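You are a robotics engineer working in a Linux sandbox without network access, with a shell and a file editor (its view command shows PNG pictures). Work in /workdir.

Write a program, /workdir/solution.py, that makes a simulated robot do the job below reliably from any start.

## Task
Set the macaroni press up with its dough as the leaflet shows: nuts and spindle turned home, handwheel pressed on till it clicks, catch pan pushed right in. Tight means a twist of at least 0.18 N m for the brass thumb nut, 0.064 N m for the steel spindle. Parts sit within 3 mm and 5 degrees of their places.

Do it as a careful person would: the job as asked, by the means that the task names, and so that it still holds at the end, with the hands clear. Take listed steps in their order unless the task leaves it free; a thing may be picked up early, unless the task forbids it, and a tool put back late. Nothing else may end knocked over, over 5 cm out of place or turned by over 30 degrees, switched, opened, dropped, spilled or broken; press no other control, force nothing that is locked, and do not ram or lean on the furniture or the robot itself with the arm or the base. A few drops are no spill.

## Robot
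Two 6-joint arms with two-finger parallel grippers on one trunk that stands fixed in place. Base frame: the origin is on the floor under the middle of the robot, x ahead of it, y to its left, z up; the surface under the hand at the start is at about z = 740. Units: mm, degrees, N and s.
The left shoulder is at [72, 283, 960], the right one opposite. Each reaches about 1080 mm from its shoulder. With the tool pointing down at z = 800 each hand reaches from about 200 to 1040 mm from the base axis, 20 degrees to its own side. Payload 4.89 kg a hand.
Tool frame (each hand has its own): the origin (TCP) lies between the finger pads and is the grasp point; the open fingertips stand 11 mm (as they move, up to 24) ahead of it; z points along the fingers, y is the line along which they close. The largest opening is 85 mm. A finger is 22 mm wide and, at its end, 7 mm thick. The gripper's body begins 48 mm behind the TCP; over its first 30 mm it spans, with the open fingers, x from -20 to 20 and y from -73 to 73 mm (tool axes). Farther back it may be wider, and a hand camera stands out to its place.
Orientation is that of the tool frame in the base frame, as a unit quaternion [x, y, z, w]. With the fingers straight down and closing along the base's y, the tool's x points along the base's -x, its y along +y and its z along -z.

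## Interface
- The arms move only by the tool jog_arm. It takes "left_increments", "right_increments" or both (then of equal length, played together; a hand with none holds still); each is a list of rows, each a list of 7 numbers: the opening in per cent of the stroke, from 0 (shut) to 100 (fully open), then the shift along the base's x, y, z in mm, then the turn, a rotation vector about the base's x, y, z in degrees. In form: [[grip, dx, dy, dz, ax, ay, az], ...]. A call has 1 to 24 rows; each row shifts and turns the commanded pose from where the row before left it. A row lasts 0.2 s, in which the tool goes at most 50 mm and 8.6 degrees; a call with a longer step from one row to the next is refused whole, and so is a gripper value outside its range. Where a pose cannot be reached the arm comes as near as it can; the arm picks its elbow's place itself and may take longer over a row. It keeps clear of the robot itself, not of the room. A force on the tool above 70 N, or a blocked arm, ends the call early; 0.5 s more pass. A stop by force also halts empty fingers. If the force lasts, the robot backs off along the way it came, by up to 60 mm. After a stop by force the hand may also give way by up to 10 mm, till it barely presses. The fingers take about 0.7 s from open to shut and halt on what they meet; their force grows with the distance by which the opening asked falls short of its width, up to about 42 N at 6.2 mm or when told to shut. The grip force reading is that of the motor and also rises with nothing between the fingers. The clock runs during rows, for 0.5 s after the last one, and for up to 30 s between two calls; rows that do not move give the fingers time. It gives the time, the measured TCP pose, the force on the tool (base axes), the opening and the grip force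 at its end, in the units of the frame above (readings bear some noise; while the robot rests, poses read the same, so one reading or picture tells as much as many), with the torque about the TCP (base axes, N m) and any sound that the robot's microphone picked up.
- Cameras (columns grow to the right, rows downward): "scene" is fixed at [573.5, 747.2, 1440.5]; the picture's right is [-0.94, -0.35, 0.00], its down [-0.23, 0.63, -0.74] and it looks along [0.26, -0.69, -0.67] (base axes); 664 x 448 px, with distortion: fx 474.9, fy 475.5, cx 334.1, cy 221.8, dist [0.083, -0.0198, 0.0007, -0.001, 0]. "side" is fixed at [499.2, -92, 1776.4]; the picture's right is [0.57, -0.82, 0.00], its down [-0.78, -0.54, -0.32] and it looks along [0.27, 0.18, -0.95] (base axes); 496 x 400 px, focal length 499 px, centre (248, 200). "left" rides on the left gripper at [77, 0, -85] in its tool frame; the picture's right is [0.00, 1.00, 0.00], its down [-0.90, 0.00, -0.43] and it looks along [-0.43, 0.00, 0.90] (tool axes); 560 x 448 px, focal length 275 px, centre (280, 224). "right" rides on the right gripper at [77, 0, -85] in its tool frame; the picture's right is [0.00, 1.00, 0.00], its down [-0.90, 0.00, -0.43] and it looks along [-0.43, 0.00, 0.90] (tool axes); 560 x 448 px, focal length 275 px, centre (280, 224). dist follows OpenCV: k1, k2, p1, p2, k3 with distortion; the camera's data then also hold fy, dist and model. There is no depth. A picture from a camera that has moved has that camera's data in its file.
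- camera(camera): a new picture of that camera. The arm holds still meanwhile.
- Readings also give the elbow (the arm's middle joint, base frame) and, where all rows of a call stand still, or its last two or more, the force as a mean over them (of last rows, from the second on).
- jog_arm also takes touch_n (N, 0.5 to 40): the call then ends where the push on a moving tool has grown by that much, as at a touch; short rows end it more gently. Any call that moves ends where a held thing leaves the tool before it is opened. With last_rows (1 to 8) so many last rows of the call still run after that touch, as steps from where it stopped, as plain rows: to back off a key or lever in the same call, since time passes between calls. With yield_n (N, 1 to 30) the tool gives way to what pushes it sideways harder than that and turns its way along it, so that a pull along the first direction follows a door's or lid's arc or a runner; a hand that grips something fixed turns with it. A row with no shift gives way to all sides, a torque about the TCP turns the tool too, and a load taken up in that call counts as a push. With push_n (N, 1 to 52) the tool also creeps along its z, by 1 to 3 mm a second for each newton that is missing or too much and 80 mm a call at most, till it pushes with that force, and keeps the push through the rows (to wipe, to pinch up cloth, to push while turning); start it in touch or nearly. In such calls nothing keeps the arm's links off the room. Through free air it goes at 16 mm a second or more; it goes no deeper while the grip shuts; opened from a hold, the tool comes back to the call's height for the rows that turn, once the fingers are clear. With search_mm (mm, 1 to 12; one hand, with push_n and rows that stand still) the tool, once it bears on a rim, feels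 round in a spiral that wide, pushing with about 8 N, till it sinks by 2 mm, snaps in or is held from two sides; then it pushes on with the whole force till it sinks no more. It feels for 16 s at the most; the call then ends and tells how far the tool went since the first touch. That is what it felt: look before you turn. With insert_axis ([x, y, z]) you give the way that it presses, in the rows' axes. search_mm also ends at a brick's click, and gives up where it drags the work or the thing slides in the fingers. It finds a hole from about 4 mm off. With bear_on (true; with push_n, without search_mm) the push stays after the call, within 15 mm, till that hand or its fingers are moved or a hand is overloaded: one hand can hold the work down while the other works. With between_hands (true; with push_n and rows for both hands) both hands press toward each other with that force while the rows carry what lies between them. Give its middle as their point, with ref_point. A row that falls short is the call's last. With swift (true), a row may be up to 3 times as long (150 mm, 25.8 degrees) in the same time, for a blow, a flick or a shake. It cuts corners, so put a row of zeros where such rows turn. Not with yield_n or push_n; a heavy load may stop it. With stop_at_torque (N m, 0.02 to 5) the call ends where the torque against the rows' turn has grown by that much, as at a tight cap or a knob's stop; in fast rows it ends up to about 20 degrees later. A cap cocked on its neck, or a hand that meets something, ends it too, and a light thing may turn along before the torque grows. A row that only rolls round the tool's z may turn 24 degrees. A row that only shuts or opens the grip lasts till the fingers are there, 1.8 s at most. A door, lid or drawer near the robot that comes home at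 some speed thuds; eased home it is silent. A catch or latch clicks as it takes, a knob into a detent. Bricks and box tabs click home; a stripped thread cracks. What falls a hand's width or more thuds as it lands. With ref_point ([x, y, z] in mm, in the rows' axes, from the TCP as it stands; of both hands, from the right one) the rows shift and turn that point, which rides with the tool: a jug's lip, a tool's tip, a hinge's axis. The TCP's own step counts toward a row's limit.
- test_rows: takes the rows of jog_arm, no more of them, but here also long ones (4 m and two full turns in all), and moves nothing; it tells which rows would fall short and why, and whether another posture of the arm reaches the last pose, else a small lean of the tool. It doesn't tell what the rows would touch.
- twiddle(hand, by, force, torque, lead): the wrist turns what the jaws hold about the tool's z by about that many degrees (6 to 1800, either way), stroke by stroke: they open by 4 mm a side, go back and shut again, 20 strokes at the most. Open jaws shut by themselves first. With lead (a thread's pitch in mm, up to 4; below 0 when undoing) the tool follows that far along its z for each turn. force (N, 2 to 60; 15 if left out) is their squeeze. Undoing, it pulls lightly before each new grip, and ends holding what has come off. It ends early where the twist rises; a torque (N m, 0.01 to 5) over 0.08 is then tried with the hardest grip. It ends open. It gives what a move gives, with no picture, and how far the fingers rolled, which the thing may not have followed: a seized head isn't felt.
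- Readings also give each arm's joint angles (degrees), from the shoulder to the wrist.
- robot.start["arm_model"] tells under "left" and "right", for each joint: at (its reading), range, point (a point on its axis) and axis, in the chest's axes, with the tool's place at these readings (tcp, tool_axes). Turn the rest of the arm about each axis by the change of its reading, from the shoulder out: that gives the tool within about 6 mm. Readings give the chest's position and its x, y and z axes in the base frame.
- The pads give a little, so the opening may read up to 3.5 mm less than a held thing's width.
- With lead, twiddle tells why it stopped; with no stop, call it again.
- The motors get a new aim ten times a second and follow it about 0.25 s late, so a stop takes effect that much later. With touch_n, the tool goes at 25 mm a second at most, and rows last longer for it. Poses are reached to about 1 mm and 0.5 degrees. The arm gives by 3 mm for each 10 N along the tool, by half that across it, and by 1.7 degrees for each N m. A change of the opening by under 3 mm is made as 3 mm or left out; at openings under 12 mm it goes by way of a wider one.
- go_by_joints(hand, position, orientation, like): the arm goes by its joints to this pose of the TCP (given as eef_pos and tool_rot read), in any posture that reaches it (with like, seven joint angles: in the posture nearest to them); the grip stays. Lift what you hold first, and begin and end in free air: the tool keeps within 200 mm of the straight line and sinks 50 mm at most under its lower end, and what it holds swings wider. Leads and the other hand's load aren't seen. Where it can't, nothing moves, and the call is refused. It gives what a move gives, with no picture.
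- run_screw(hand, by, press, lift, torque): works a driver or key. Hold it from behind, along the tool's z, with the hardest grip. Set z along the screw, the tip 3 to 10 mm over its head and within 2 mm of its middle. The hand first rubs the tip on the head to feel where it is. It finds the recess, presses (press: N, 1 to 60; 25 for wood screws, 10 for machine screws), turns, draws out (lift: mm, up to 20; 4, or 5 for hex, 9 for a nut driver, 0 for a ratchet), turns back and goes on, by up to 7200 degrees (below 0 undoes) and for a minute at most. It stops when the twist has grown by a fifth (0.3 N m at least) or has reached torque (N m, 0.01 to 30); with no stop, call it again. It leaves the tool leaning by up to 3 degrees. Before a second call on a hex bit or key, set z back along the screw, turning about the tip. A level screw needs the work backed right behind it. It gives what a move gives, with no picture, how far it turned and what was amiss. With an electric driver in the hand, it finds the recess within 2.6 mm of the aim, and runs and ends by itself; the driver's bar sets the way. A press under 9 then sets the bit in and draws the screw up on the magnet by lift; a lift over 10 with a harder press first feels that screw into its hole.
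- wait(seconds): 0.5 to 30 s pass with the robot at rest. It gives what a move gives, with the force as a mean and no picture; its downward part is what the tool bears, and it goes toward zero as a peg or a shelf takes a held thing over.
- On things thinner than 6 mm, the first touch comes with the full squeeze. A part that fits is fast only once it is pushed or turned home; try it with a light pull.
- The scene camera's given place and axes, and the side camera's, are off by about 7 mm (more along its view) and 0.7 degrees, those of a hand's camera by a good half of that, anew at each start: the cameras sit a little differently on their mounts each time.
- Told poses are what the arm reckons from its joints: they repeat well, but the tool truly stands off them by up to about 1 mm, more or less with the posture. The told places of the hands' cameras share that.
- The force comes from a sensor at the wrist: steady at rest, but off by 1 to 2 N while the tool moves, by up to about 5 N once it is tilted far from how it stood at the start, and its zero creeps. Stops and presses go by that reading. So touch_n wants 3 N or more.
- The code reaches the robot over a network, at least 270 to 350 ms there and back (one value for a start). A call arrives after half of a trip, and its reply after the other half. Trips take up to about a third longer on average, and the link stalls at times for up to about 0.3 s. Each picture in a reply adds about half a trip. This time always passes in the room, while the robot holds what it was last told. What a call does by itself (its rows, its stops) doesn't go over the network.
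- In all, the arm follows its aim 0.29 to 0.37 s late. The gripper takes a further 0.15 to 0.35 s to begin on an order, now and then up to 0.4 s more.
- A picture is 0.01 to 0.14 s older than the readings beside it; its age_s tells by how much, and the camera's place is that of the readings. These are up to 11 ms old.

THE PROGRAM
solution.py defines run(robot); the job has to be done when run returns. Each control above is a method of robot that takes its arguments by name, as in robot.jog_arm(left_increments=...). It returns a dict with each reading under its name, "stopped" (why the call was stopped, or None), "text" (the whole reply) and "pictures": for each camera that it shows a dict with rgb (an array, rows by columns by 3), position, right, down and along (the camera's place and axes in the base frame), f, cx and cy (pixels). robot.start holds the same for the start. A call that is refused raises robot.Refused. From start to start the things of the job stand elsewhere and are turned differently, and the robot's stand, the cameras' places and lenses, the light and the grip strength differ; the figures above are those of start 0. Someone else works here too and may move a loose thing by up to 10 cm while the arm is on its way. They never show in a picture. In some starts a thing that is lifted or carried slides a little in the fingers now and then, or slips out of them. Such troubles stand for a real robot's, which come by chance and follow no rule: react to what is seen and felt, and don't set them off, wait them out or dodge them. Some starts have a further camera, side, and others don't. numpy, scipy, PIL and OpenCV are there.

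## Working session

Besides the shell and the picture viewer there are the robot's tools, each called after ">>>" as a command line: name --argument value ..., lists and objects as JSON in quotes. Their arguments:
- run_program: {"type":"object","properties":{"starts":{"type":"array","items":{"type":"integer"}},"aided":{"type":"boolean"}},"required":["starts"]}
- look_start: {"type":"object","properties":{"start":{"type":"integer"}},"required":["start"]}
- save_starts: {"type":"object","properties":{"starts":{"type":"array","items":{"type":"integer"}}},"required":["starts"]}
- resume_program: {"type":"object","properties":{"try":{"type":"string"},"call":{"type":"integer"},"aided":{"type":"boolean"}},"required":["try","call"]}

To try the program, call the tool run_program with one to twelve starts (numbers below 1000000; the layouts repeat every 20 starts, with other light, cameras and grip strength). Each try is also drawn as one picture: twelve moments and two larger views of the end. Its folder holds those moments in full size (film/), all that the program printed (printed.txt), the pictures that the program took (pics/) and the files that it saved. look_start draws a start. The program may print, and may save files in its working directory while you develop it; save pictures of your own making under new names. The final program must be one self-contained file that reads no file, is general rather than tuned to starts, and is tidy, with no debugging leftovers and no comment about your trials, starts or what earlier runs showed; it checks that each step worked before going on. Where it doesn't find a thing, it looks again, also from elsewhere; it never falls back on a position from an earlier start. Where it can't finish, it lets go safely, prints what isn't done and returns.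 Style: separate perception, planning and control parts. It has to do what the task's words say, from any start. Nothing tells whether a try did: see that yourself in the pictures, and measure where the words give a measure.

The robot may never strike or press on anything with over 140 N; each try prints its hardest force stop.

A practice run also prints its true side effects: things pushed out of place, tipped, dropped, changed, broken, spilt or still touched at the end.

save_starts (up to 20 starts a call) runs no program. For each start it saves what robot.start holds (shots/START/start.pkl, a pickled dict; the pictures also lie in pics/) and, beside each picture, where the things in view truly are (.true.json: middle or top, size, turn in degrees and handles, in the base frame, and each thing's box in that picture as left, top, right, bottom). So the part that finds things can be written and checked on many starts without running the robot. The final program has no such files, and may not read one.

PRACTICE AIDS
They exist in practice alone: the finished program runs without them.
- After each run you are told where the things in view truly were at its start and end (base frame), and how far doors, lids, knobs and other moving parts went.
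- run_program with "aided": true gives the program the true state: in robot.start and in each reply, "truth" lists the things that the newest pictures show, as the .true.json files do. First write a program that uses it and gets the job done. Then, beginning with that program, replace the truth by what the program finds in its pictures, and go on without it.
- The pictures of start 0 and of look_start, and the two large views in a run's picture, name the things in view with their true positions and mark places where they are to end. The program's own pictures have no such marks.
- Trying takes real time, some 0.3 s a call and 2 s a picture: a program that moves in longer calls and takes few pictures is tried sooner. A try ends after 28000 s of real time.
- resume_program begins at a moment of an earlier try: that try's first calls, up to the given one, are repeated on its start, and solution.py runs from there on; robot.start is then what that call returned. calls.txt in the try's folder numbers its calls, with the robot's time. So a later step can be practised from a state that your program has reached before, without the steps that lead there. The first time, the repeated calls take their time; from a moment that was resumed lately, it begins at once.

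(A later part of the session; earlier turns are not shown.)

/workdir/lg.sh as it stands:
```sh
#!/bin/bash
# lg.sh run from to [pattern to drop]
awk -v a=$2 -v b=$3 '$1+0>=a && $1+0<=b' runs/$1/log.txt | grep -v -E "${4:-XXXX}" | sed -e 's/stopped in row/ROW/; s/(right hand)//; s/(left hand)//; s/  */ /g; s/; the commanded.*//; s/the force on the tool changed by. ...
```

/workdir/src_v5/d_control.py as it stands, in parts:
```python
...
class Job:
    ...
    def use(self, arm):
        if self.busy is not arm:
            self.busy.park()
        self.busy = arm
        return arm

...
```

>>> run_program --starts '[182,180,192,196]' --aided true

```text
start 182: the program ran to its end; ended at 291 s after 184 calls; force stops 0; side effects: press dough is still touched; picture: runs/031_start182/film.png
truly, at the start (base frame, mm): red press stand middle [683.0, -131.0, 837.0], turned -164.0 degrees; brass macaroni die middle [592.0, 73.0, 757.0], turned -154.0 degrees; steel barrel middle [791.0, 34.0, 786.0], turned -137.0 degrees; pasta dough middle [649.0, 177.0, 776.0], turned -48.0 degrees; white plunger middle [701.0, 64.0, 763.0], turned -86.0 degrees; red press bridge middle [580.0, -352.0, 756.0], turned 87.0 degrees; steel catch pan middle [764.0, 200.0, 759.0], turned -101.0 degrees; brass thumb nut middle [677.0, -273.0, 757.0], turned -127.0 degrees; brass thumb nut middle [667.0, -424.0, 757.0], turned 137.0 degrees; steel spindle middle [759.0, -413.0, 792.0], turned -89.0 degrees; black handwheel middle [777.0, -342.0, 762.0], turned 97.0 degrees; dough board middle [696.0, 108.0, 744.0], turned -86.0 degrees; fittings board middle [677.0, -360.0, 759.0], turned -89.0 degrees; blue t-shirt middle [697.0, 455.0, 784.0], its own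 corners (two of the hem, then the upper outer ends) [[809.0, 458.0, 743.0], [695.0, 455.0, 741.0], [797.0, 526.0, 741.0], [773.0, 395.0, 741.0]], the middle of its top edge [574.0, 486.0, 743.0], 12% lying open
truly, at the end (base frame, mm): red press stand middle [683.0, -131.0, 837.0], turned -164.0 degrees; brass macaroni die middle [688.0, -150.0, 814.0], turned -152.0 degrees; steel barrel middle [791.0, 34.0, 786.0], turned -137.0 degrees; pasta dough middle [686.0, -150.0, 850.0], turned -130.0 degrees; white plunger middle [701.0, 64.0, 763.0], turned -86.0 degrees; red press bridge middle [580.0, -352.0, 756.0], turned 87.0 degrees; steel catch pan middle [764.0, 200.0, 759.0], turned -101.0 degrees; brass thumb nut middle [677.0, -273.0, 757.0], turned -127.0 degrees; brass thumb nut middle [667.0, -424.0, 757.0], turned 137.0 degrees; steel spindle middle [759.0, -413.0, 792.0], turned -89.0 degrees; black handwheel middle [777.0, -342.0, 762.0], turned 97.0 degrees; fittings board middle [677.0, -360.0, 759.0], turned -89.0 degrees; dough board middle [696.0, 108.0, 744.0], turned -86.0 degrees; press leaflet middle [958.0, 92.0, 873.0], turned -87.0 degrees
dough: it gives way in the fingers
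Traceback (most recent call last):
  File "solution.py", line 1959, in run
    arm.glide(home.shifted(UP*height),8)
    ~~~~~~~~~^^^^^^^^^^^^^^^^^^^^^^^^^^^
  File "solution.py", line 1302, in glide
    self.move(eased_steps(self.pose, pose, pace) + pause(2))
    ~~~~~~~~~^^^^^^^^^^^^^^^^^^^^^^^^^^^^^^^^^^^^^^^^^^^^^^^
  File "solution.py", line 1295, in move
    raise Setback(stopped)
<run_path>.Setback: stopped in row 2 (left hand): the held thing left the tool; the commanded pose is now the measured one

start 180: the program ran to its end; ended at 539 s after 351 calls; force stops 0; side effects: press dough is still touched; picture: runs/031_start180/film.png
truly, at the start (base frame, mm): red press stand middle [702.0, 12.0, 837.0], turned -82.0 degrees; brass macaroni die middle [622.0, 345.0, 757.0], turned 104.0 degrees; steel barrel middle [848.0, 215.0, 786.0], turned -46.0 degrees; pasta dough middle [698.0, 353.0, 776.0], turned -169.0 degrees; white plunger middle [612.0, 240.0, 761.0], turned 141.0 degrees; red press bridge middle [640.0, -209.0, 756.0], turned -88.0 degrees; steel catch pan middle [797.0, 312.0, 759.0], turned -90.0 degrees; brass thumb nut middle [729.0, -139.0, 757.0], turned -78.0 degrees; brass thumb nut middle [739.0, -234.0, 757.0], turned -106.0 degrees; steel spindle middle [811.0, -260.0, 792.0], turned -88.0 degrees; black handwheel middle [863.0, -163.0, 757.0], turned 84.0 degrees; dough board middle [740.0, 260.0, 744.0], turned -90.0 degrees; blue t-shirt middle [747.0, 605.0, 784.0], its own corners (two of the hem, then the upper outer ends) [[859.0, 608.0, 743.0], [745.0, 605.0, 741.0], [847.0, 676.0, 741.0], [823.0, 545.0, 741.0]], the middle of its top edge [624.0, 636.0, 743.0], 12% lying open; fittings board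 middle [730.0, -207.0, 759.0], turned -88.0 degrees; press leaflet middle [1016.0, 235.0, 873.0], turned -88.0 degrees
truly, at the end (base frame, mm): red press stand middle [702.0, 12.0, 837.0], turned -82.0 degrees; brass macaroni die middle [722.0, 15.0, 814.0], turned 36.0 degrees; steel barrel middle [848.0, 215.0, 786.0], turned -46.0 degrees; pasta dough middle [722.0, 15.0, 849.0], turned 137.0 degrees; white plunger middle [612.0, 240.0, 761.0], turned 141.0 degrees; red press bridge middle [640.0, -209.0, 756.0], turned -88.0 degrees; steel catch pan middle [797.0, 312.0, 759.0], turned -90.0 degrees; brass thumb nut middle [729.0, -139.0, 757.0], turned -78.0 degrees; brass thumb nut middle [739.0, -234.0, 757.0], turned -106.0 degrees; steel spindle middle [811.0, -260.0, 792.0], turned -88.0 degrees; black handwheel middle [863.0, -163.0, 757.0], turned 84.0 degrees; fittings board middle [730.0, -207.0, 759.0], turned -88.0 degrees; dough board middle [740.0, 260.0, 744.0], turned -90.0 degrees; press leaflet middle [1016.0, 235.0, 873.0], turned -88.0 degrees
0:1.2 1:0.1 2:1.0 3:2.0 0:0.1 1:0.1 2:0.1 3:3.2 0:1.0 1:0.1 2:0.1 3:2.0 0:0.9 1:0.8 2:2.2 3:0.0 0:0.1 1:7.0 2:0.1 3:0.0

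start 192: the program ran to its end; ended at 514 s after 342 calls; force stops 0; side effects: press dough is still touched; picture: runs/031_start192/film.png
truly, at the start (base frame, mm): red press stand middle [650.0, -37.0, 837.0], turned -158.0 degrees; brass macaroni die middle [615.0, 170.0, 757.0], turned -75.0 degrees; steel barrel middle [781.0, 166.0, 786.0], turned -145.0 degrees; pasta dough middle [578.0, 263.0, 776.0], turned -168.0 degrees; white plunger middle [690.0, 152.0, 763.0], turned -3.0 degrees; red press bridge middle [562.0, -208.0, 756.0], turned 9.0 degrees; steel catch pan middle [742.0, 307.0, 759.0], turned -109.0 degrees; brass thumb nut middle [709.0, -234.0, 757.0], turned -28.0 degrees; brass thumb nut middle [661.0, -341.0, 757.0], turned 111.0 degrees; steel spindle middle [762.0, -325.0, 792.0], turned -91.0 degrees; black handwheel middle [792.0, -242.0, 762.0], turned 13.0 degrees; fittings board middle [684.0, -268.0, 759.0], turned -91.0 degrees; dough board middle [686.0, 230.0, 744.0], turned -89.0 degrees; blue t-shirt middle [698.0, 554.0, 784.0], its own corners (two of the hem, then the upper outer ends) [[809.0, 558.0, 743.0], [695.0, 555.0, 741.0], [798.0, 625.0, 741.0], [773.0, 495.0, 741.0]], the middle of its top edge [575.0, 586.0, 743.0], 12% lying open
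truly, at the end (base frame, mm): red press stand middle [650.0, -37.0, 837.0], turned -158.0 degrees; brass macaroni die middle [658.0, -55.0, 814.0], turned -62.0 degrees; steel barrel middle [781.0, 166.0, 786.0], turned -145.0 degrees; pasta dough middle [658.0, -55.0, 849.0], turned -179.0 degrees; white plunger middle [690.0, 152.0, 763.0], turned -3.0 degrees; red press bridge middle [562.0, -208.0, 756.0], turned 9.0 degrees; steel catch pan middle [742.0, 307.0, 759.0], turned -109.0 degrees; brass thumb nut middle [709.0, -234.0, 757.0], turned -28.0 degrees; brass thumb nut middle [661.0, -341.0, 757.0], turned 111.0 degrees; steel spindle middle [762.0, -325.0, 792.0], turned -91.0 degrees; black handwheel middle [792.0, -242.0, 762.0], turned 13.0 degrees; fittings board middle [684.0, -268.0, 759.0], turned -91.0 degrees; dough board middle [686.0, 230.0, 744.0], turned -89.0 degrees; press leaflet middle [948.0, 161.0, 873.0], turned -87.0 degrees
0:2.9 1:10.9 2:0.2 3:2.2 0:0.2 1:0.1 2:2.2 3:0.0 0:0.1 1:0.1 2:3.7 3:0.9 0:3.2 1:0.0 2:0.0 3:0.0 0:0.0 1:4.0 2:0.1 3:1.0

start 196: the program ran to its end; ended at 508 s after 340 calls; force stops 1, the hardest at 73 N; side effects: press dough is still touched; picture: runs/031_start196/film.png
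truly, at the start (base frame, mm): red press stand middle [554.0, 99.0, 837.0], turned 171.0 degrees; brass macaroni die middle [475.0, 253.0, 757.0], turned 64.0 degrees; steel barrel middle [685.0, 257.0, 786.0], turned -9.0 degrees; pasta dough middle [488.0, 400.0, 776.0], turned -46.0 degrees; white plunger middle [592.0, 265.0, 763.0], turned -90.0 degrees; red press bridge middle [464.0, -111.0, 755.0], turned 29.0 degrees; steel catch pan middle [636.0, 393.0, 759.0], turned 91.0 degrees; brass thumb nut middle [605.0, -68.0, 757.0], turned 137.0 degrees; brass thumb nut middle [558.0, -235.0, 757.0], turned 88.0 degrees; steel spindle middle [659.0, -217.0, 792.0], turned -97.0 degrees; black handwheel middle [633.0, -156.0, 762.0], turned -79.0 degrees; fittings board middle [585.0, -153.0, 759.0], turned -97.0 degrees; dough board middle [590.0, 310.0, 744.0], turned -90.0 degrees; blue t-shirt middle [598.0, 654.0, 784.0], its own corners (two of the hem, then the upper outer ends) [[709.0, 658.0, 743.0], [595.0, 655.0, 741.0], [698.0, 725.0, 741.0], [673.0, 595.0, 741.0]], the middle of its top edge [475.0, 686.0, 743.0], 12% lying open; press leaflet middle [868.0, 243.0, 873.0], turned -86.0 degrees
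truly, at the end (base frame, mm): red press stand middle [554.0, 99.0, 837.0], turned 171.0 degrees; brass macaroni die middle [551.0, 80.0, 814.0], turned 71.0 degrees; steel barrel middle [685.0, 257.0, 786.0], turned -9.0 degrees; pasta dough middle [551.0, 80.0, 849.0], turned -72.0 degrees; white plunger middle [592.0, 265.0, 763.0], turned -90.0 degrees; red press bridge middle [464.0, -111.0, 755.0], turned 29.0 degrees; steel catch pan middle [636.0, 393.0, 759.0], turned 91.0 degrees; brass thumb nut middle [605.0, -68.0, 757.0], turned 137.0 degrees; brass thumb nut middle [558.0, -235.0, 757.0], turned 88.0 degrees; steel spindle middle [659.0, -217.0, 792.0], turned -97.0 degrees; black handwheel middle [633.0, -156.0, 762.0], turned -79.0 degrees; dough board middle [590.0, 310.0, 744.0], turned -90.0 degrees; fittings board middle [585.0, -153.0, 759.0], turned -97.0 degrees; press leaflet middle [868.0, 243.0, 873.0], turned -86.0 degrees
left side: stopped in row 10 (left hand): the force on the tool passed its limit at 73 N (the readings are from after the stop) (hand on the other arm); the commanded pose is now the measured one
0:5.2 1:0.1 2:0.2 3:0.1 0:0.2 1:9.3 2:2.6 3:0.0 0:2.1 1:4.0 2:3.5 3:0.1 0:0.2 1:2.1 2:1.0 3:0.1 0:0.1 1:0.1 2:0.1 3:1.0
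```

```bash
cd /workdir && for r in runs/031_*; do echo $r; grep FALL $r/log.txt; done; ./lg.sh 031_start192 165 225
```

```text
runs/031_start180
 134.6 FALL 0 h34 ff2.7 w61.6 tilt 1 0 z849 d -1.2 0.2
 153.5 FALL 1 h31 ff1.3 w46.7 tilt 0 0 z849 d 0.0 0.1
 176.2 FALL 2 h31 ff2.6 w49.7 tilt 1 0 z849 d 0.4 -0.9
 195.7 FALL 3 h14 ff1.4 w60.8 tilt 0 0 z849 d 1.6 1.3
 218.3 FALL 0 h34 ff2.2 w60.8 tilt 0 0 z849 d 0.0 0.1
 237.3 FALL 1 h31 ff1.0 w47.2 tilt 0 0 z849 d -0.1 -0.1
 260.5 FALL 2 h29 ff2.0 w49.7 tilt 0 0 z849 d 0.1 0.1
 279.8 FALL 3 h13 ff1.3 w61.3 tilt 0 0 z849 d 3.0 1.1
 303.4 FALL 0 h34 ff2.1 w60.8 tilt 0 0 z849 d 0.7 0.6
 326.2 FALL 1 h30 ff2.0 w47.5 tilt 0 0 z849 d 0.1 -0.0
 345.6 FALL 2 h30 ff1.2 w49.7 tilt 0 0 z849 d 0.1 -0.0
 364.7 FALL 3 h13 ff1.3 w60.8 tilt 0 0 z849 d -1.5 -1.3
 387.3 FALL 0 h33 ff1.6 w61.6 tilt 0 0 z849 d -0.6 0.8
 406.5 FALL 1 h31 ff0.9 w46.7 tilt 0 0 z849 d 0.5 -0.6
 426.2 FALL 2 h31 ff0.9 w50.0 tilt 0 0 z849 d 1.0 1.9
 445.3 FALL 3 h14 ff0.9 w61.3 tilt 0 0 z849 d 0.0 0.0
 464.4 FALL 0 h33 ff2.4 w61.6 tilt 0 0 z849 d -0.1 0.1
 483.4 FALL 1 h31 ff1.2 w46.7 tilt 0 0 z849 d 5.4 4.4
 506.6 FALL 2 h30 ff2.0 w49.7 tilt 0 0 z849 d 0.1 -0.0
 525.7 FALL 3 h14 ff0.8 w60.8 tilt 0 0 z849 d -0.0 -0.0
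runs/031_start182
 151.5 FALL 0 h36 ff2.3 w60.8 tilt 1 0 z849 d 0.8 -0.1
 169.0 FALL 1 h32 ff1.3 w47.4 tilt 0 0 z849 d 0.1 -0.1
 188.3 FALL 2 h31 ff1.1 w49.3 tilt 0 0 z849 d -0.0 -0.1
 205.7 FALL 3 h14 ff2.5 w61.4 tilt 1 0 z849 d -0.0 0.1
 223.3 FALL 0 h34 ff1.4 w60.8 tilt 0 0 z849 d -0.0 -0.1
 240.7 FALL 1 h30 ff1.3 w46.7 tilt 1 0 z849 d 1.2 0.7
 258.7 FALL 2 h31 ff1.0 w49.3 tilt 0 0 z849 d -10.7 -5.8
 277.4 FALL 3 h14 ff1.1 w61.1 tilt 0 0 z849 d -0.0 -0.1
runs/031_start192
 127.1 FALL 0 h34 ff1.5 w60.9 tilt 1 0 z849 d -2.9 0.5
 145.7 FALL 1 h31 ff0.1 w46.8 tilt 2 0 z849 d -10.6 2.4
 164.9 FALL 2 h31 ff0.8 w49.1 tilt 0 0 z849 d 0.1 -0.1
 183.6 FALL 3 h13 ff2.5 w61.2 tilt 0 0 z849 d -1.8 1.2
 202.1 FALL 0 h34 ff2.4 w61.5 tilt 0 0 z849 d -0.1 0.1
 220.7 FALL 1 h31 ff1.3 w47.3 tilt 0 0 z849 d -0.1 0.1
 243.5 FALL 2 h31 ff2.1 w50.0 tilt 0 0 z849 d -0.7 2.1
 262.7 FALL 3 h14 ff1.2 w61.2 tilt 0 0 z849 d 0.0 -0.0
 281.9 FALL 0 h34 ff1.6 w60.9 tilt 0 0 z849 d 0.1 -0.1
 300.6 FALL 1 h31 ff1.5 w47.3 tilt 0 0 z849 d -0.0 -0.1
 319.7 FALL 2 h31 ff2.5 w49.6 tilt 0 0 z849 d -1.5 3.4
 338.6 FALL 3 h14 ff1.2 w60.9 tilt 0 0 z849 d 0.2 0.9
 357.3 FALL 0 h34 ff0.9 w61.2 tilt 0 0 z849 d -2.8 1.4
 376.5 FALL 1 h31 ff1.5 w46.8 tilt 0 0 z849 d 0.0 0.0
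 399.0 FALL 2 h30 ff2.3 w49.6 tilt 0 0 z849 d 0.0 0.0
 417.7 FALL 3 h14 ff1.2 w60.9 tilt 0 0 z849 d 0.0 0.0
 439.9 FALL 0 h34 ff2.3 w60.9 tilt 0 0 z849 d 0.0 0.0
 458.5 FALL 1 h31 ff1.2 w47.3 tilt 0 0 z849 d 0.5 4.0
 481.9 FALL 2 h28 ff1.1 w50.0 tilt 1 0 z849 d -0.1 0.0
 504.0 FALL 3 h14 ff1.7 w61.5 tilt 0 0 z849 d -0.1 -1.0
runs/031_start196
 129.6 FALL 0 h35 ff1.8 w61.6 tilt 1 0 z849 d -4.4 2.7
 148.0 FALL 1 h30 ff1.7 w46.8 tilt 0 0 z849 d -0.1 0.1
 167.6 FALL 2 h31 ff1.1 w50.0 tilt 1 0 z849 d 0.1 -0.1
 186.5 FALL 3 h14 ff2.6 w61.2 tilt 1 0 z849 d 0.1 0.0
 205.0 FALL 0 h34 ff2.5 w61.6 tilt 0 0 z849 d -0.1 -0.2
 223.2 FALL 1 h31 ff1.6 w46.8 tilt 1 0 z849 d 9.2 1.4
 242.3 FALL 2 h30 ff1.3 w49.2 tilt 1 0 z849 d 2.1 1.5
 260.8 FALL 3 h13 ff2.2 w61.6 tilt 0 0 z849 d 0.0 0.0
 279.1 FALL 0 h33 ff1.4 w60.8 tilt 1 0 z849 d -1.8 1.0
 297.9 FALL 1 h31 ff0.9 w47.2 tilt 1 0 z849 d 3.7 -1.6
 317.1 FALL 2 h31 ff2.7 w49.6 tilt 0 0 z849 d 1.4 -3.2
 335.6 FALL 3 h14 ff1.5 w60.8 tilt 1 0 z849 d 0.1 0.0
 354.3 FALL 0 h34 ff1.3 w61.2 tilt 0 0 z849 d -0.1 0.1
 377.1 FALL 1 h32 ff1.8 w47.6 tilt 1 0 z849 d 1.9 0.7
 399.6 FALL 2 h31 ff2.7 w50.0 tilt 0 0 z849 d 1.0 -0.3
 418.5 FALL 3 h14 ff1.8 w61.2 tilt 1 0 z849 d -0.0 -0.1
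 437.0 FALL 0 h34 ff1.4 w61.6 tilt 0 0 z849 d 0.0 0.1
 459.2 FALL 1 h31 ff2.5 w47.2 tilt 0 0 z849 d 0.0 0.1
 478.8 FALL 2 h31 ff1.6 w49.2 tilt 1 0 z849 d -0.0 -0.1
 498.0 FALL 3 h13 ff1.6 w61.2 tilt 0 0 z849 d -0.2 -0.9
 167.0 jog l n1 p[658.4 -55.5 908.1] roll-21 w62.4/62 ff0.0 F[-0.8 0.9 -1.3] Mz-0.01 
 167.0 look #26 l [ 0.5 0.3 -0. ]
 169.9 jog l n7 p[659.1 -55.3 877.5] roll-20 w62.4/62 ff0.0 F[-0.7 0.4 -0.1] Mz0.0 
 171.5 jog l n1 p[659.2 -55.3 878. ] roll-20 w42.3/44 ff2.8 F[-0.3 0.2 0.2] Mz0.0 
 172.7 jog l n1 p[659.2 -55.3 878. ] roll-20 w42.3/44 ff3.0 F[-0.4 0. 0.2] Mz0.0 
 174.0 jog l n1 p[659.2 -55.3 878. ] roll-20 w42.3/44 ff3.3 F[-0.1 0. 0.3] Mz0.01 
 175.2 jog l n1 p[659.2 -55.3 878. ] roll-20 w42.3/44 ff2.5 F[-0.3 0. 0.4] Mz0.0 
 177.2 jog l n5 p[658.4 -55.6 890.8] roll-21 w42.3/44 ff2.4 F[-0.3 0.3 -1.3] Mz-0.03 
 177.2 look #27 l [ 0.2 0. -0.3]
 178.9 jog l n1 p[658.4 -55.6 890.7] roll-21 w42.3/44 ff2.6 F[-0.2 0.5 -1.2] Mz-0.03 
 180.1 jog l n1 p[658.4 -55.6 890.7] roll-21 w42.3/44 ff2.5 F[-0.1 0.5 -1.5] Mz-0.03 
 181.4 jog l n1 p[658.4 -55.6 890.7] roll-21 w42.3/44 ff2.2 F[ 0. 0.4 -1.5] Mz-0.02 
 183.6 jog l n4 p[658.4 -55.6 890.6] roll-21 w61.2/61 ff0.0 F[-0.2 0.5 -0.3] Mz-0.01 
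 183.6 look #28 l [ 0.1 0. -0.2]
 183.6 FALL 3 h13 ff2.5 w61.2 tilt 0 0 z849 d -1.8 1.2
 185.3 jog l n1 p[658.4 -55.6 890.6] roll-21 w61.2/62 ff0.0 F[-0.1 0.4 -0.1] Mz-0.01 
 185.3 look #29 l [ 0.1 0. -0.2]
 187.8 jog l n5 p[660. -54.5 877.2] roll-20 w61.2/62 ff0.0 F[-0.4 0.6 -0.2] Mz0.0 
 189.4 jog l n1 p[660.1 -54.5 877.7] roll-20 w42.8/44 ff2.2 F[-0.4 0.6 0.2] Mz0.01 
 190.7 jog l n1 p[660.1 -54.5 877.7] roll-20 w42.8/44 ff1.7 F[-0.4 0.5 0.7] Mz-0.01 
 191.9 jog l n1 p[660.1 -54.5 877.7] roll-20 w42.8/44 ff2.5 F[-0.2 0.7 0.5] Mz-0.01 
 193.1 jog l n1 p[660.1 -54.5 877.7] roll-20 w42.8/44 ff2.5 F[-0.1 0.7 0.5] Mz0.0 
 195.7 jog l n8 p[658.2 -55.4 910.8] roll-20 w42.8/44 ff2.4 F[-1. 0.6 -1.3] Mz-0.04 
 195.7 look #30 l [0.3 0.2 0.2]
 197.4 jog l n1 p[658.2 -55.4 910.8] roll-20 w42.8/44 ff2.4 F[-0.9 0.9 -1.7] Mz-0.04 
 198.7 jog l n1 p[658.2 -55.4 910.8] roll-20 w42.8/44 ff2.4 F[-1. 0.8 -1.4] Mz-0.05 
 199.9 jog l n1 p[658.2 -55.4 910.8] roll-20 w42.8/44 ff2.3 F[-1.1 0.7 -1.6] Mz-0.04 
 202.1 jog l n4 p[658.2 -55.4 910.8] roll-20 w61.5/61 ff0.0 F[-1.2 0.5 -0.4] Mz-0.05 
 202.1 look #31 l [0.3 0.2 0.1]
 202.1 FALL 0 h34 ff2.4 w61.5 tilt 0 0 z849 d -0.1 0.1
 203.8 jog l n1 p[658.2 -55.4 910.8] roll-20 w61.5/62 ff0.0 F[-1.2 0.4 -0.3] Mz-0.04 
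 203.8 look #32 l [0.3 0.2 0.2]
 206.9 jog l n8 p[658.3 -55.6 877.4] roll-21 w61.5/62 ff0.0 F[-0.6 0.6 0.2] Mz0.01 
 208.6 jog l n1 p[658.4 -55.6 877.7] roll-21 w44.0/44 ff1.2 F[-0.8 0.1 0.2] Mz0.01 
 209.8 jog l n1 p[658.4 -55.6 877.7] roll-21 w44.0/44 ff1.5 F[-0.6 0.1 0.4] Mz0.0 
 211.1 jog l n1 p[658.4 -55.6 877.7] roll-21 w44.0/44 ff1.5 F[-0.6 0.2 0.4] Mz0.01 
 212.2 jog l n1 p[658.4 -55.6 877.7] roll-21 w44.0/44 ff0.8 F[-0.7 0.3 0.6] Mz0.01 
 214.7 jog l n7 p[657.6 -55.4 908. ] roll-20 w44.0/44 ff1.0 F[-0.6 0.2 -1.5] Mz-0.03 
 214.7 look #33 l [ 0.1 0.1 -0.2]
 216.4 jog l n1 p[657.6 -55.4 907.9] roll-20 w44.0/44 ff1.7 F[-0.9 0.2 -1.4] Mz-0.02 
 217.7 jog l n1 p[657.6 -55.4 907.9] roll-20 w44.0/44 ff1.3 F[-0.9 0.3 -1.3] Mz-0.03 
 218.9 jog l n1 p[657.6 -55.4 907.9] roll-20 w44.0/44 ff1.1 F[-0.8 0.3 -1.3] Mz-0.03 
 220.7 jog l n4 p[657.6 -55.4 907.9] roll-20 w47.3/47 ff0.0 F[-0.7 0.5 -0.4] Mz-0.02 
 220.7 look #34 l [ 0.1 0.1 -0.2]
 220.7 FALL 1 h31 ff1.3 w47.3 tilt 0 0 z849 d -0.1 0.1
 222.7 jog l n1 p[657.6 -55.4 907.9] roll-20 w62.1/62 ff0.1 F[-0.8 0.3 0. ] Mz-0.03 
 222.7 look #35 l [ 0.1 0.1 -0.2]
```

```bash
cd /workdir
cat src/c_planning.py; sed -n 316,350p src/d_control.py
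```

```text
# ======================================================================================
# Planning
# ======================================================================================

HIGHEST = 1055.0  # of the TCP, so that the wrist stays under the shelf
FARTHEST = 980.0  # no part is looked for beyond this x
OVER_POSTS = 207.0  # in the stand's frame: at this height a part clears the studs
STANDOFF = 50.0  # from here a hand has its last look at a part
CLEAR = 0.03  # the risk of a pose that is well away from everything
STILL = np.zeros((1, 3))
WAY_UP = UP * np.array([[0], [15], [35], [70], [120]])
PAN_LAID = Pose([0, -52, 14])  # in the stand's frame: the pan's nose is between the rails
PAN_LIFT = 11.0  # it is carried there over the rails and under the deck
PAN_HOVER = 60.0  # and comes straight down before the deck from this much higher


class Chain:
    """An arm's joints, as the robot describes them."""

    def __init__(self, start, side):
        model = start["arm_model"][side]
        chest = Pose(start["chest position"], np.transpose(start["chest axes"]))
        self.home, self.limits, points, axes = (np.delete(model[key], 2, 0) for key in ("at", "range", "point", "axis"))
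        self.points, self.axes = chest(points), unit(axes @ chest.R.T)
        self.tool = chest @ Pose(model["tcp"], np.transpose(model["tool_axes"]))
        self.sense = np.sign(self.axes[5] @ self.tool.axis)

    def _forward(self, angles):
        moved, points, axes = Pose(np.zeros(3)), [], []
        for angle, point, axis in zip(angles - self.home[:5], self.points, self.axes):
            points.append(moved(point))
            axes.append(moved.R @ axis)
            R = turn(axis * angle)
            moved = moved @ Pose(point - R @ point, R)
        return moved @ self.tool, np.array(points), np.array(axes)

    def posture(self, pose):
        """The wrist's roll about the tool's z and balls that cover the forearm; None if out of reach."""
        angles = self.home[:5]
        for _ in range(15):
            tool, points, axes = self._forward(angles)
            error = np.r_[pose.p - tool.p, 300 * (pose.axis - tool.axis)]
            if np.abs(error).max() < 1:
                break
            step = np.linalg.lstsq(np.c_[np.cross(axes, tool.p - points), 300 * np.cross(axes, tool.axis)].T, error)[0]
            angles = angles + np.degrees(step) / max(1, np.abs(step).max() / 0.5)
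        else:
            return None
        roll = wrap(self.sense * self.home[5] + turn_between(tool.R, pose.R) @ tool.axis)
        if abs(roll) > 168 or np.any(angles < self.limits[:5, 0] + 12) or np.any(angles > self.limits[:5, 1] - 12):
            return None
        joints = [points[2], points[3], points[4], tool([0, 0, -242]), tool([0, 0, -190])]
        centres = np.vstack([np.linspace(a, b, 1 + int(np.linalg.norm(b - a) / 40)) for a, b in zip(joints, joints[1:])])
        return roll, np.c_[centres, np.full(len(centres), 52)]

    def reaches(self, position):
        return self.posture(Pose(position, pointing_down())) is not None

    def within_reach(self, pose):
        """A pose, drawn toward the shoulder as far as the arm needs."""
        inward = unit((self.points[0] - pose.p) * [1, 1, 0])
        return next(filter(self.posture, (pose.shifted(inward * by) for by in range(0, 400, 8))), pose)


class Scene:
    """What is known of the things on the table."""

    def __init__(self):
        self.stand = self.leaflet = self.holder = None
        self.loose = []  # sightings
        self.seated = []
        self.views = []  # from high up, for what the models leave out
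        self.misses = []  # the tool poses in which taking a part has just failed
        self.mirages = []  # sightings that a close look did not bear out
        self.dents = []  # the directions in which the dough has given way

    def press(self):
        pieces = [(seat.part.shape, self.stand @ seat.pose) for seat in self.seated]
        return [(STAND.shape, self.stand)] + pieces if self.stand else []

    def note(self, seen):
        """Enters a sighting in place of those that it contradicts."""
        self.loose = [other for other in self.loose if np.linalg.norm(other.middle - seen.middle) > 22] + [seen]
        if seen.part is SPINDLE and seen.score < GUESSED and seen.pose.tilt < 10 and abs(seen.pose.p[2] - BOARD) < 6:
            self.holder = Pose(seen.pose.p)

    def forget(self, *sightings):
        self.loose = [seen for seen in self.loose if seen not in sightings]

    def settle(self, seat):
        """Enters a part as seated, in place of the guesses at where it may lie."""
        self.loose = [seen for seen in self.loose if seen.part is not seat.part or seen.score < GUESSED]
        self.seated.append(seat)

    def dented(self, tool):
        """How often the dough has given way along the line on which a tool closes."""
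        return sum((dent @ tool.R[:, 1]) ** 2 for dent in self.dents)

    def fixtures(self):
        others = [(LEAFLET.shape, self.leaflet), (SIDE_WALL, self.stand and Pose(self.stand.p * [0, 1, 0]))]
        return self.press() + [(shape, pose) for shape, pose in others if pose]

    def solids(self, but=None):
        loose = [(seen.part.shape, seen.pose) for seen in self.loose if seen is not but]
        return self.fixtures() + loose + [(HOLDER.shape, self.holder)] * bool(self.holder)

    def room(self, points):
        """Distances of points from the press, the leaflet and the wall."""
        return np.min([shape.distances(at.inverse()(points)).min(0) for shape, at in self.fixtures()], axis=0)

    def cells(self, xs, ys):
        """Places where a loose part may be: on the table, on the boards or on a flat top of the press."""
        cells = lattice(xs[xs < FARTHEST], ys, LEVELS)
        return cells[(self.room(cells + UP * 6) > 4) & ((cells[:, 2] <= BOARD) | (self.room(cells - UP * 2) < 0))]

    def cells_round(self, point, reach):
        return self.cells(*(middle + np.arange(-reach, reach, 2.5) for middle in point[:2]))

    def admits(self, seen):
        """Whether a sighting can be that of a loose part."""
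        return seen.score > SEEN and seen.middle[0] < FARTHEST and self.room(seen.middle[None])[0] > 0

    def doubted(self, seen):
        """A sighting, marked down for each time that the part was not found there."""
        times = sum(old.part is seen.part and np.linalg.norm(old.middle - seen.middle) < 30 for old in self.mirages)
        return Sighting(seen.part, seen.pose, seen.score * 0.75 ** times)

    def ground(self, points):
        """Height of the table, or of a board if one is there or may be."""
        near, far = ((points * [1, 1, 0] + UP * BOARD)[:, None] + ring(radius, 0, 6) for radius in (5, 22))
        table, wood = ([has_colour(self.views, around, name) for around in (near, far)] for name in ("table", "wood"))
        return np.where(table[0] - 3 * wood[0] + (table[1] - wood[1]) / 2 > 0.15, TABLE, BOARD)

    def doubt(self, points):
        """Share of the points that pictures show, but never against bare table or board."""
        shown = free = np.zeros(len(points), bool)
        for view in self.views:
            pixels = view.project(points[:, None])
            bare = view.sample(pixels, view.colour("table")) + view.sample(pixels, view.colour("wood")) > 0.4
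            shown, free = shown | view.shows(pixels)[:, 0], free | (view.shows(pixels) & bare)[:, 0]
        return np.mean(shown & ~free)

    def risk(self, chain, pose, hand, shifts=STILL, but=None):
        """How near an arm comes to things as its tool is shifted from a pose: 0 far off, 1 or more touching."""
        posture = chain.posture(pose)
        if posture is None:
            return np.inf
        balls = np.vstack([np.c_[pose(hand[:, :3]), hand[:, 3]], posture[1]])
        centres, radii = (balls[:, :3] + shifts[:, None]).reshape(-1, 3), np.tile(balls[:, 3], len(shifts))
        risk = sum(np.exp(-((shape.distances(at.inverse()(centres)) - radii) / (2 + radii / 5)).min(1)).sum()
                   for shape, at in self.solids(but))
        bottoms = centres[:, 2] - radii
        low, bulky = bottoms < BOARD + 20, (bottoms < TABLE + 130) & (radii > 15)
        if low.any():
            risk += np.exp(-((bottoms[low] - self.ground(centres[low])) / (1 + radii[low] / 8)).min())
        if bulky.any():
            risk += 0.2 * self.doubt(centres[bulky] - UP * radii[bulky, None])
        return risk

    def cost(self, chain, pose, *sweep, roll=0):
        """The risk, and a little more for a wrist that is far from a roll."""
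        risk = self.risk(chain, pose, *sweep)
        return risk + 0.05 * ((chain.posture(pose)[0] - roll) / 120) ** 2 if risk < np.inf else risk

    def visit_cost(self, chain, tool, hand, but=None):
        """The cost of taking or leaving a part: the hand comes and goes along its fingers or straight up."""
        back = -tool.axis * np.array([[12], [28], [STANDOFF]])
        if not all(chain.posture(tool.shifted(by)) for by in (back[-1], UP * STANDOFF)):
            return np.inf
        missed = sum(np.exp(-(np.linalg.norm(turn_between(tool.R, miss.R)) / 35) ** 2) for miss in self.misses
                     if np.linalg.norm(tool.p - miss.p) < 30)
        return self.cost(chain, tool, hand, np.vstack([WAY_UP, back, back[-1] + WAY_UP[2:]]), but) + 0.6 * missed


@dataclass
class Grasp:
    part: Part
    grip: Grip
    hold: Pose  # the tool in the part's frame
    lean: float  # of the tool from the part's axis
    spare: float  # by how much the fingers are opened beyond the part's width
    tool: Pose  # where the part is taken

    @property
    def opening(self):
        return self.grip.width + self.spare

    @property
    def lays(self):
        """Whether it is a grasp of the spindle that serves only to lay it where there is more room."""
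        return self.part is SPINDLE and (self.grip.width < 15 or not -35 < self.lean < 65)

    @property
    def hand(self):
        return np.vstack([hand_spheres(self.grip.width), hand_spheres(self.opening)])

    @property
    def fits(self):
        """Whether the pads bear on the part and nothing else of the hand meets it."""
        hand = hand_spheres(self.grip.width + 5)
        pads = self.hold(lattice([-6, 0, 6], [self.grip.width / 2 - 1.5], finger_reach(self.grip.width) - np.r_[3, 8, 15]))
        return (self.part.shape.distances(self.hold(hand[:, :3])) - hand[:, 3]).min() > 0 \
            and self.part.shape.distances(pads).min() < 0.5

    @property
    def load(self):
        """The hand with the part in it."""
        points = self.hold.inverse()(self.part.shape.edges(np.array([1e4, 0, 0]))[0][::4])
        return np.vstack([hand_spheres(self.grip.width), np.c_[points, np.full(len(points), 12)]])


def lean_cost(pose):
    return 0.25 * ((180 - pose.tilt) / 45) ** 3


def cheapest(options, dear):
    """The least cost and its thing among (cost, thing) pairs, where dear(thing) adds to the cost."""
    least, best = np.inf, None
    for cost, thing in sorted(options, key=lambda option: option[0]):
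        if cost >= least:
            break
        cost += dear(thing)
        if cost < least:
            least, best = cost, thing
    return least, best


def grasps(seen, grip, leans):
    """The grasps of a sighted part, each with its cost for a leaning tool, a shallow grip and tight fingers."""
    part = seen.part
    for at in [seen.pose] + [seen.pose @ Pose(UP * part.height, UPSIDE_DOWN)] * part.reversible:
        for spin, lean, short in product(grip.spins, leans, (0, 3, 6)):
            R = pointing_down(spin, lean)
            hold = Pose(grip.middle + R[:, 2] * (grip.depth - short - finger_reach(grip.width)), R)
            cost = lean_cost(at @ hold) + 0.025 * short ** 2
            if cost < 1.5:
                yield cost, Grasp(part, grip, hold, lean, 20, at @ hold)
                yield cost + 0.15, Grasp(part, grip, hold, lean, 10, at @ hold)


def settings(grasp):
    """Ways to set a held part down, with their costs: upright, so that it tips toward that, or as it lay."""
    hand, part = grasp.hand, grasp.part
    tips = {86: 1.1} if grasp.lays else {0: 0, 30: 0.4, 50: 0.6, 65: 0.8, 75: 1.4, 85: 1.6, 180: 2.7}
    for tip in tips if grasp.lays or abs(grasp.lean) > 60 else (0,):
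        R = turn(grasp.hold.R[:, 1] * np.copysign(tip, grasp.lean))
        pose = Pose(-R[:, 2] * [1, 1, 0] * part.height / 2 - UP * part.shape.lowest(R), R)
        drop = max(0, 2 + (hand[:, 3] - (pose @ grasp.hold)(hand[:, :3])[:, 2]).max())
        yield lean_cost(pose @ grasp.hold) + tips[tip] + drop / 6, pose.shifted(UP * drop)


def plan_grasp(scene, chain, seen):
    """A straight grasp or, where that is hard to make, a leaning one to stand the part upright with."""
    part = seen.part
    options = list(grasps(seen, part.grip, [0]))
    if seen.pose.tilt > 12 or part is PAN:
        leans = {0, -128, 128, *range(-165, 181, 15)}
        grips = [*part.other_grips] + [part.grip] * (part is not DOUGH)
        options += [(cost + 0.3 + min(cost for cost, _ in settings(grasp)), grasp)
                    for grip in grips for cost, grasp in grasps(seen, grip, leans) if grasp.fits]
    return cheapest(options, lambda grasp: scene.visit_cost(chain, grasp.tool, grasp.hand, seen)
                    + 0.8 * (part is DOUGH) * scene.dented(grasp.tool))


def plan_pan_entry(scene, chain, grasp, but=None):
    """Where the held pan comes down before the deck: straight, or with its handle swung aside."""
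    handle = np.vstack([grasp.hand, [*grasp.hold.inverse()([0, -64, 13]), 9]])
    options = []
    for yaw in (0, -12, 12, -24, 24):
        R = turn(UP * yaw)
        options.append((abs(yaw) / 200, Pose([0, -47 - 35 * abs(R[1, 0]), PAN_LAID.p[2] + PAN_LIFT] - R[:, 1] * 35, R)))

    def dear(entry):
        tool = scene.stand @ entry @ grasp.hold
        return scene.cost(chain, tool, handle, WAY_UP, but) if chain.posture(tool.shifted(UP * PAN_HOVER)) else np.inf

    return cheapest(options, dear)


def plan_pan_grasp(scene, chain, seen):
    """A grasp of the pan's handle with which it can also be laid between the rails."""
    def dear(grasp):
        cost = scene.visit_cost(chain, grasp.tool, grasp.hand, seen)
        cost += scene.cost(chain, scene.stand @ PAN_LAID @ grasp.hold, grasp.hand, WAY_UP, seen)
        return cost + plan_pan_entry(scene, chain, grasp, seen)[0] if cost < 5 else cost + 5

    return cheapest(grasps(seen, PAN.grip, range(-40, 41, 5)), dear)


def plan_pan_turn(scene, chain, seen):
    """After how many parts the pan is laid ready: after all, unless the press would then bar the arm's way."""
    costs = {}
    for count in (len(SEATS), 7, 1):
        later = copy(scene)
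        later.seated = SEATS[:count]
        later.loose = [other for other in scene.loose if other.part not in [seat.part for seat in later.seated]]
        costs[count] = plan_pan_grasp(later, chain, seen)[0]
        if costs[count] < 0.6:
            break
    return min(costs, key=costs.get)


def plan_pan_push(scene, chain, way):
    """The pose in which shut fingers end when they have pushed the pan's handle in by a given way."""
    options, out = [], -scene.stand.R[:, 1]
    for spin, sideways, outward, aside in product(range(0, 360, 90), range(-40, 41, 10), range(0, 41, 10), (0, -9, 9)):
        R = turn([outward, 0, 0]) @ turn([0, sideways, 0]) @ pointing_down(spin)
        x, y, z = (lattice([-11, 11], [-8, 8], [finger_reach(0)]) @ R.T).T
        tool = scene.stand @ Pose([aside - x.mean(), -70 - y.max(), 19 - z.min()], R)
        options.append((lean_cost(tool) + abs(aside) / 40, tool))
    sweep = np.vstack([out * np.arange(0, way, 20)[:, None], out * way + WAY_UP, out * 15 + WAY_UP])
    return cheapest(options, lambda tool: scene.cost(chain, tool, hand_spheres(0), sweep))


def plan_seating(scene, chain, grasp, seat):
    """Where a held part is lowered to, turned so that the hand keeps clearest; a screw's has room to turn."""
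    hand = np.vstack([hand_spheres(grasp.grip.width + spare) for spare in (0, 14)])

    def dear(place):
        tool = scene.stand @ place @ grasp.hold
        near, high = tool.shifted(UP * seat.hover), tool.shifted(UP * max(seat.hover, OVER_POSTS - place.p[2]))
        if not chain.posture(near):
            return np.inf
        way = np.vstack([np.linspace(tool.p, near.p, 3), np.linspace(near.p, chain.within_reach(high).p, 4)])
        return scene.cost(chain, tool, hand, way - tool.p, roll=-110 if seat.thread else 0)

    return cheapest([(0, seat.pose @ Pose(UP * seat.rest, turn(UP * spin))) for spin in grasp.grip.spins], dear)


def free_spots(scene, chain, near):
    """Bare, flat places to stand a part on that an arm reaches, the best first."""
    spots = lattice(np.arange(450, 800, 15), near[1] + np.arange(-450, 451, 15), [TABLE, BOARD])
    around = spots[:, None] + np.r_[ring(42, 0, 12), ring(20, 0, 6)]
    bare = np.where(spots[:, 2] == TABLE, *(has_colour(scene.views, around, name) for name in ("table", "wood")))
    room = np.min([shape.distances(at.inverse()(spots + UP * 8)).min(0) for shape, at in scene.solids()], axis=0)
    cost = 4 * (1 - bare) + np.exp((50 - room) / 20) + np.linalg.norm(spots - near, axis=1) / 500
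    kept = []
    for index in np.argsort(cost):
        if all(np.linalg.norm(spots[index] - spot) > 35 for _, spot in kept) and chain.reaches(spots[index] + UP * 200):
            kept.append((cost[index], spots[index]))
            if len(kept) == 6:
                break
    return kept


def plan_put_down(scene, chain, grasp, next_chain):
    """Where, and how turned, a held part is set down so that it can be taken anew."""
    def dear(pose):
        cost = scene.visit_cost(chain, pose @ grasp.hold, grasp.hand)
        if cost < 5 and (part is PAN or grasp.lays):
            grip, lean = (PAN.grip, 0) if part is PAN else (SPINDLE.other_grips[0], 45)
            cost += min(5, cheapest(grasps(Sighting(part, pose, GUESSED), grip, [lean]),
                                    lambda later: scene.visit_cost(next_chain, later.tool, later.hand))[0])
        return cost

    part = grasp.part
    spots = [(0, scene.holder.p)] if part is SPINDLE and not grasp.lays else free_spots(scene, next_chain, grasp.tool.p)
    return cheapest([(spot_cost + cost, Pose(spot, R) @ setting) for spot_cost, spot in spots
                     for cost, setting in settings(grasp) for R in turned(360, 30)], dear)


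def first_clear(options, risk, margin):
    """The first option whose risk is under a margin; failing that, the first that is about as good as any."""
    rated = []
    for option in options:
        rated.append((risk(option), option))
        if rated[-1][0] < margin:
            return option
    least = min(value for value, _ in rated)
    return next((option for value, option in rated if value < least + margin / 3), rated[-1][1])


def plan_look(scene, chain, position, yaw, lean, hand):
    """The lowest clear pose at or over a position, as near to a yaw as the wrist can roll."""
    bearing = np.degrees(np.arctan2(*(position - chain.points[0])[1::-1]))
    R = pointing_down(bearing + np.clip(wrap(yaw - bearing), -155, 155), lean)
    y = max(position[1], scene.stand.p[1] - 460) if scene.stand else position[1]
    poses = (chain.within_reach(Pose([position[0], y, z], R)) for z in np.r_[np.arange(position[2], HIGHEST, 15), HIGHEST])
    return first_clear(poses, lambda pose: scene.risk(chain, pose, hand), CLEAR)


def between(start, end, roll, share):
    """A pose on the way from one to another along which the tool rolls by the given angle."""
    swing = turn_between(start.R, end.R @ turn(-UP * roll))
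    return Pose(start.p + share * (end.p - start.p), turn(share * swing) @ start.R @ turn(UP * share * roll))


def plan_route(scene, chain, start, end, roll, hand):
    """The two corners of a way that rises no higher than it needs to, crosses over and comes down."""
    def risk(corners):
        count = 2 + int(max(np.linalg.norm(corners[1].p - corners[0].p) / 25, abs(roll) / 15))
        return max(scene.risk(chain, between(*corners, roll, share), hand) for share in np.linspace(0, 1, count))

    heights = np.r_[np.arange(max(start.p[2], end.p[2]), HIGHEST, 20), max(HIGHEST, end.p[2])]
    return first_clear(([chain.within_reach(pose.shifted(UP * (z - pose.p[2]))) for pose in (start, end)] for z in heights),
                       risk, 3 * CLEAR)
            areas = [scene.cells_round(aim, reach) for reach in (70 if part in (PAN, SPINDLE) else 40, 150)]
            found = recognise(views, part, areas, scene.admits)
            if not found or (np.linalg.norm(found.middle - seen.middle) < 30 and (found.score < SURE or found.pose.tilt > 2)):
                scene.note(found or seen)
                views += self.views_round(arm, aim, 130, 40)
                scene.forget(found or seen)
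                found = recognise(views, part, areas, scene.admits)
            if found:
                scene.note(found)
                if np.linalg.norm(found.middle - seen.middle) < 30:
                    return views, found
            scene.mirages.append(seen)
            if not found:
                break
            seen = found
        raise Setback("it is not where it was")

    def find_holder(self, arm):
        """Looks, past the held spindle, for the block in which it stands."""
        scene = self.scene
        middle = (scene.holder or arm.pose).p
        for reach, aside in ((50, 55), (250, -80)):
            views = self.views_round(arm, [middle[0], middle[1] + aside, 900 + reach / 3], 40)
            found = recognise(views, HOLDER, [scene.cells_round(middle, reach)], scene.admits)
            if found and found.pose.tilt < 15:
                scene.holder = found.pose
                return
        raise Setback("its holder is not to be seen")

    # ---- taking and putting down

    def fetch(self, seat):
        """Gets a part into the hand that is to put it in, by way of the table if need be; gives that arm."""
        for _ in range(7):
            seen = self.locate(seat.part)
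```

```bash
cd /workdir && for r in runs/030_*; do echo -n "${r: -3}: "; awk '/search_mm/{s=1} /lowered/{printf "%s%s ", $3, (s?"*":""); s=0}' $r/log.txt; echo; done; grep -h "search_mm" runs/030_*/log.txt | sed -e 's/  */ /g' | cut -c1-260 | head -20
```

```text
180: die barrel dough plunger bridge nut nut spindle handwheel 
182: die barrel dough plunger bridge nut nut spindle handwheel 
185: die barrel dough plunger bridge nut nut spindle handwheel 
186: die barrel dough plunger bridge nut nut spindle handwheel 
189: die* barrel* dough plunger bridge nut nut spindle handwheel 
191: die barrel dough plunger bridge* nut nut spindle handwheel 
192: die barrel dough plunger bridge nut nut spindle handwheel 
194: die* barrel dough plunger bridge nut nut spindle handwheel 
195: die barrel dough plunger bridge nut nut spindle handwheel* 
196: die barrel dough plunger bridge* nut* nut spindle handwheel 
 120.7 jog l n3 {'push_n': 10, 'search_mm': 4, 'insert_axis': [0, 0, -1]} p[660.2 25.5 833.1] roll37 w50.4/0 ff35.0 F[ 1.1 -0.4 -2.4] Mz-0.01 stopped in row 3 (left hand): it sank and bears again, or is held from two sides; the commanded pose is now the measur
 226.3 jog l n3 {'push_n': 10, 'search_mm': 4, 'insert_axis': [0, 0, -1]} p[659.2 25.1 878.2] roll52 w58.9/0 ff35.6 F[ 0.1 0.1 -1.4] Mz0.01 stopped in row 3 (left hand): it sank and bears again, or is held from two sides; the commanded pose is now the measured
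 420.7 jog r n3 {'push_n': 10, 'search_mm': 4, 'insert_axis': [0, 0, -1]} p[675.3 -49.5 937.5] roll33 w30.0/0 ff30.3 F[ 0.7 3.5 -2.8] Mz0.0 stopped in row 3 (right hand): it sank and bears again, or is held from two sides; the commanded pose is now the measure
 119.2 jog l n3 {'push_n': 10, 'search_mm': 4, 'insert_axis': [0, 0, -1]} p[649.9 81. 839.4] roll-27 w49.5/0 ff34.4 F[ 0.8 0.1 -2.1] Mz-0.01 stopped in row 3 (left hand): it sank and bears again, or is held from two sides; the commanded pose is now the measure
 845.8 jog r n3 {'push_n': 10, 'search_mm': 4, 'insert_axis': [0, 0, -1]} p[ 606.4 -55.5 1015.6] roll5 w55.6/0 ff33.7 F[-3.1 10.1 9.5] Mz0.02 
 490.1 jog r n3 {'push_n': 10, 'search_mm': 4, 'insert_axis': [0, 0, -1]} p[551.3 80.1 935.4] roll43 w30.0/0 ff53.3 F[-0.3 -0.4 -1.2] Mz0.01 stopped in row 3 (right hand): it sank and bears again, or is held from two sides; the commanded pose is now the measur
 540.7 jog r n3 {'push_n': 10, 'search_mm': 4, 'insert_axis': [0, 0, -1]} p[487.4 90.8 956.6] roll-133 w26.0/0 ff53.3 F[-1.4 -1. 1.4] Mz0.02 stopped in row 3 (right hand): it sank and bears again, or is held from two sides; the commanded pose is now the measur
```

```bash
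cd /workdir && W=200 ./lg.sh 030_start195 815 856; echo; grep -n "== pan: it meets" runs/030_start186/log.txt; W=200 ./lg.sh 030_start186 1075 1125 'look #'
```

```text
 816.6 jog r n6 p[ 765.3 -179.2 805. ] roll-6 w55.6/0 ff33.6 F[ 0.3 0.7 -1.1] Mz0.01 
 816.6 plan_seating 0.00 [ 0. 0. 244.] y165 t0.0
 822.3 jog r n22 p[ 605. -50.2 1033.5] roll6 w55.6/0 ff34.0 F[ 0.3 0.3 -0.1] Mz0.01 
 822.3 look #65 r [ 0.1 -0. 0.2]
 822.3 held handwheel 0.59 [ 1.01 0. -1.26 0. -0.59 -0. ] at [ 603.8 -50.6 1017.3] t1 []
 822.3 stand [604.3 -50.8 739.6] y-163 t0.0 0.71
 824.9 jog r n4 p[ 606. -50.6 1029.6] roll5 w55.6/0 ff33.6 F[-0.1 0.7 -0.6] Mz0.0 
 827.2 jog r n9 {'touch_n': 5.0} p[ 605.9 -51. 1021.6] roll5 w55.6/0 ff33.7 F[ 0.1 0.1 -1.3] Mz0.0 ROW 7 : TOUCH
 845.8 jog r n3 {'push_n': 10, 'search_mm': 4, 'insert_axis': [0, 0, -1]} p[ 606.4 -55.5 1015.6] roll5 w55.6/0 ff33.7 F[-3.1 10.1 9.5] Mz0.02 
 845.8 lowered handwheel [ 0.7 -5.1 2.6] []
 848.1 jog r n6 {'push_n': 18} p[ 606. -54.7 1014.9] roll5 w55.6/0 ff33.4 F[-4.7 11.3 18.5] Mz0.01 
 850.4 jog r n6 {'push_n': 27} p[ 605.7 -54.2 1013.6] roll5 w55.6/0 ff34.0 F[-7. 12.5 26.6] Mz-0.01 snap
 853.5 jog r n1 p[ 604.9 -51.4 1013.1] roll6 w69.9/70 ff0.0 F[0.6 0.4 0. ] Mz-0.01 
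 855.9 jog r n6 p[ 607. -59.6 1026.1] roll5 w69.9/70 ff0.2 F[ 0. 1. -0.8] Mz-0.01 
 855.9 == handwheel: done

609:1131.4 == pan: it meets the press
1077.0 jog l n15 p[770. 173.5 892.6] roll-139 w85.1/85 ff0.0 F[ 0.8 -0.7 -0.2] Mz0.01 
1086.7 jog l n36 p[770.1 236.6 892.3] roll126 w85.1/85 ff0.0 F[ 0.1 -1. 0.1] Mz0.02 
1086.7 recognise pan [92, 93, 94, 95] 0.50 ev168 t10 [742.4 224.4 756.7] []
1086.7 grasp 0.12 grip (0, -55, 13) lean 20 spare 20 [746.2 167.4 786.9] y-87 t169.5
1100.7 jog l n37 p[746.1 158.3 835.9] roll-107 w36.0/36 ff0.2 F[ 0.4 -1. 0. ] Mz0.02 
1104.9 jog l n13 {'touch_n': 5.0} p[746.9 167.5 786.8] roll-107 w36.0/36 ff0.2 F[-0.3 -0.7 0.3] Mz0.02 
1106.2 jog l n2 p[746.9 167.4 786.8] roll-107 w36.0/36 ff0.1 F[-0.2 -0.8 0.4] Mz0.02 
1107.8 jog l n1 p[746.9 167.4 786.8] roll-107 w16.0/0 ff50.5 F[-0.2 -0.8 0.3] Mz0.02 
1109.9 jog l n6 p[746.7 167.5 812. ] roll-107 w16.0/0 ff50.1 F[ 0.3 -0.9 -0.9] Mz0.0 
1119.5 jog l n38 p[647.4 -6.7 894. ] roll74 w16.0/0 ff51.0 F[ 0.3 -1.3 -0.1] Mz-0.01 
1119.5 held pan 0.70 [ 5.48 -0. 6.73 -0.01 12.39 0.01] at [643.7 -68. 865.6] t12 []
1119.5 stand [ 637.4 -148.3 739.1] y177 t0.0 0.80
1122.7 jog l n8 p[644.8 -0.8 849.8] roll76 w16.0/0 ff50.5 F[ 0.4 -1.5 0.2] Mz-0.02 
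```

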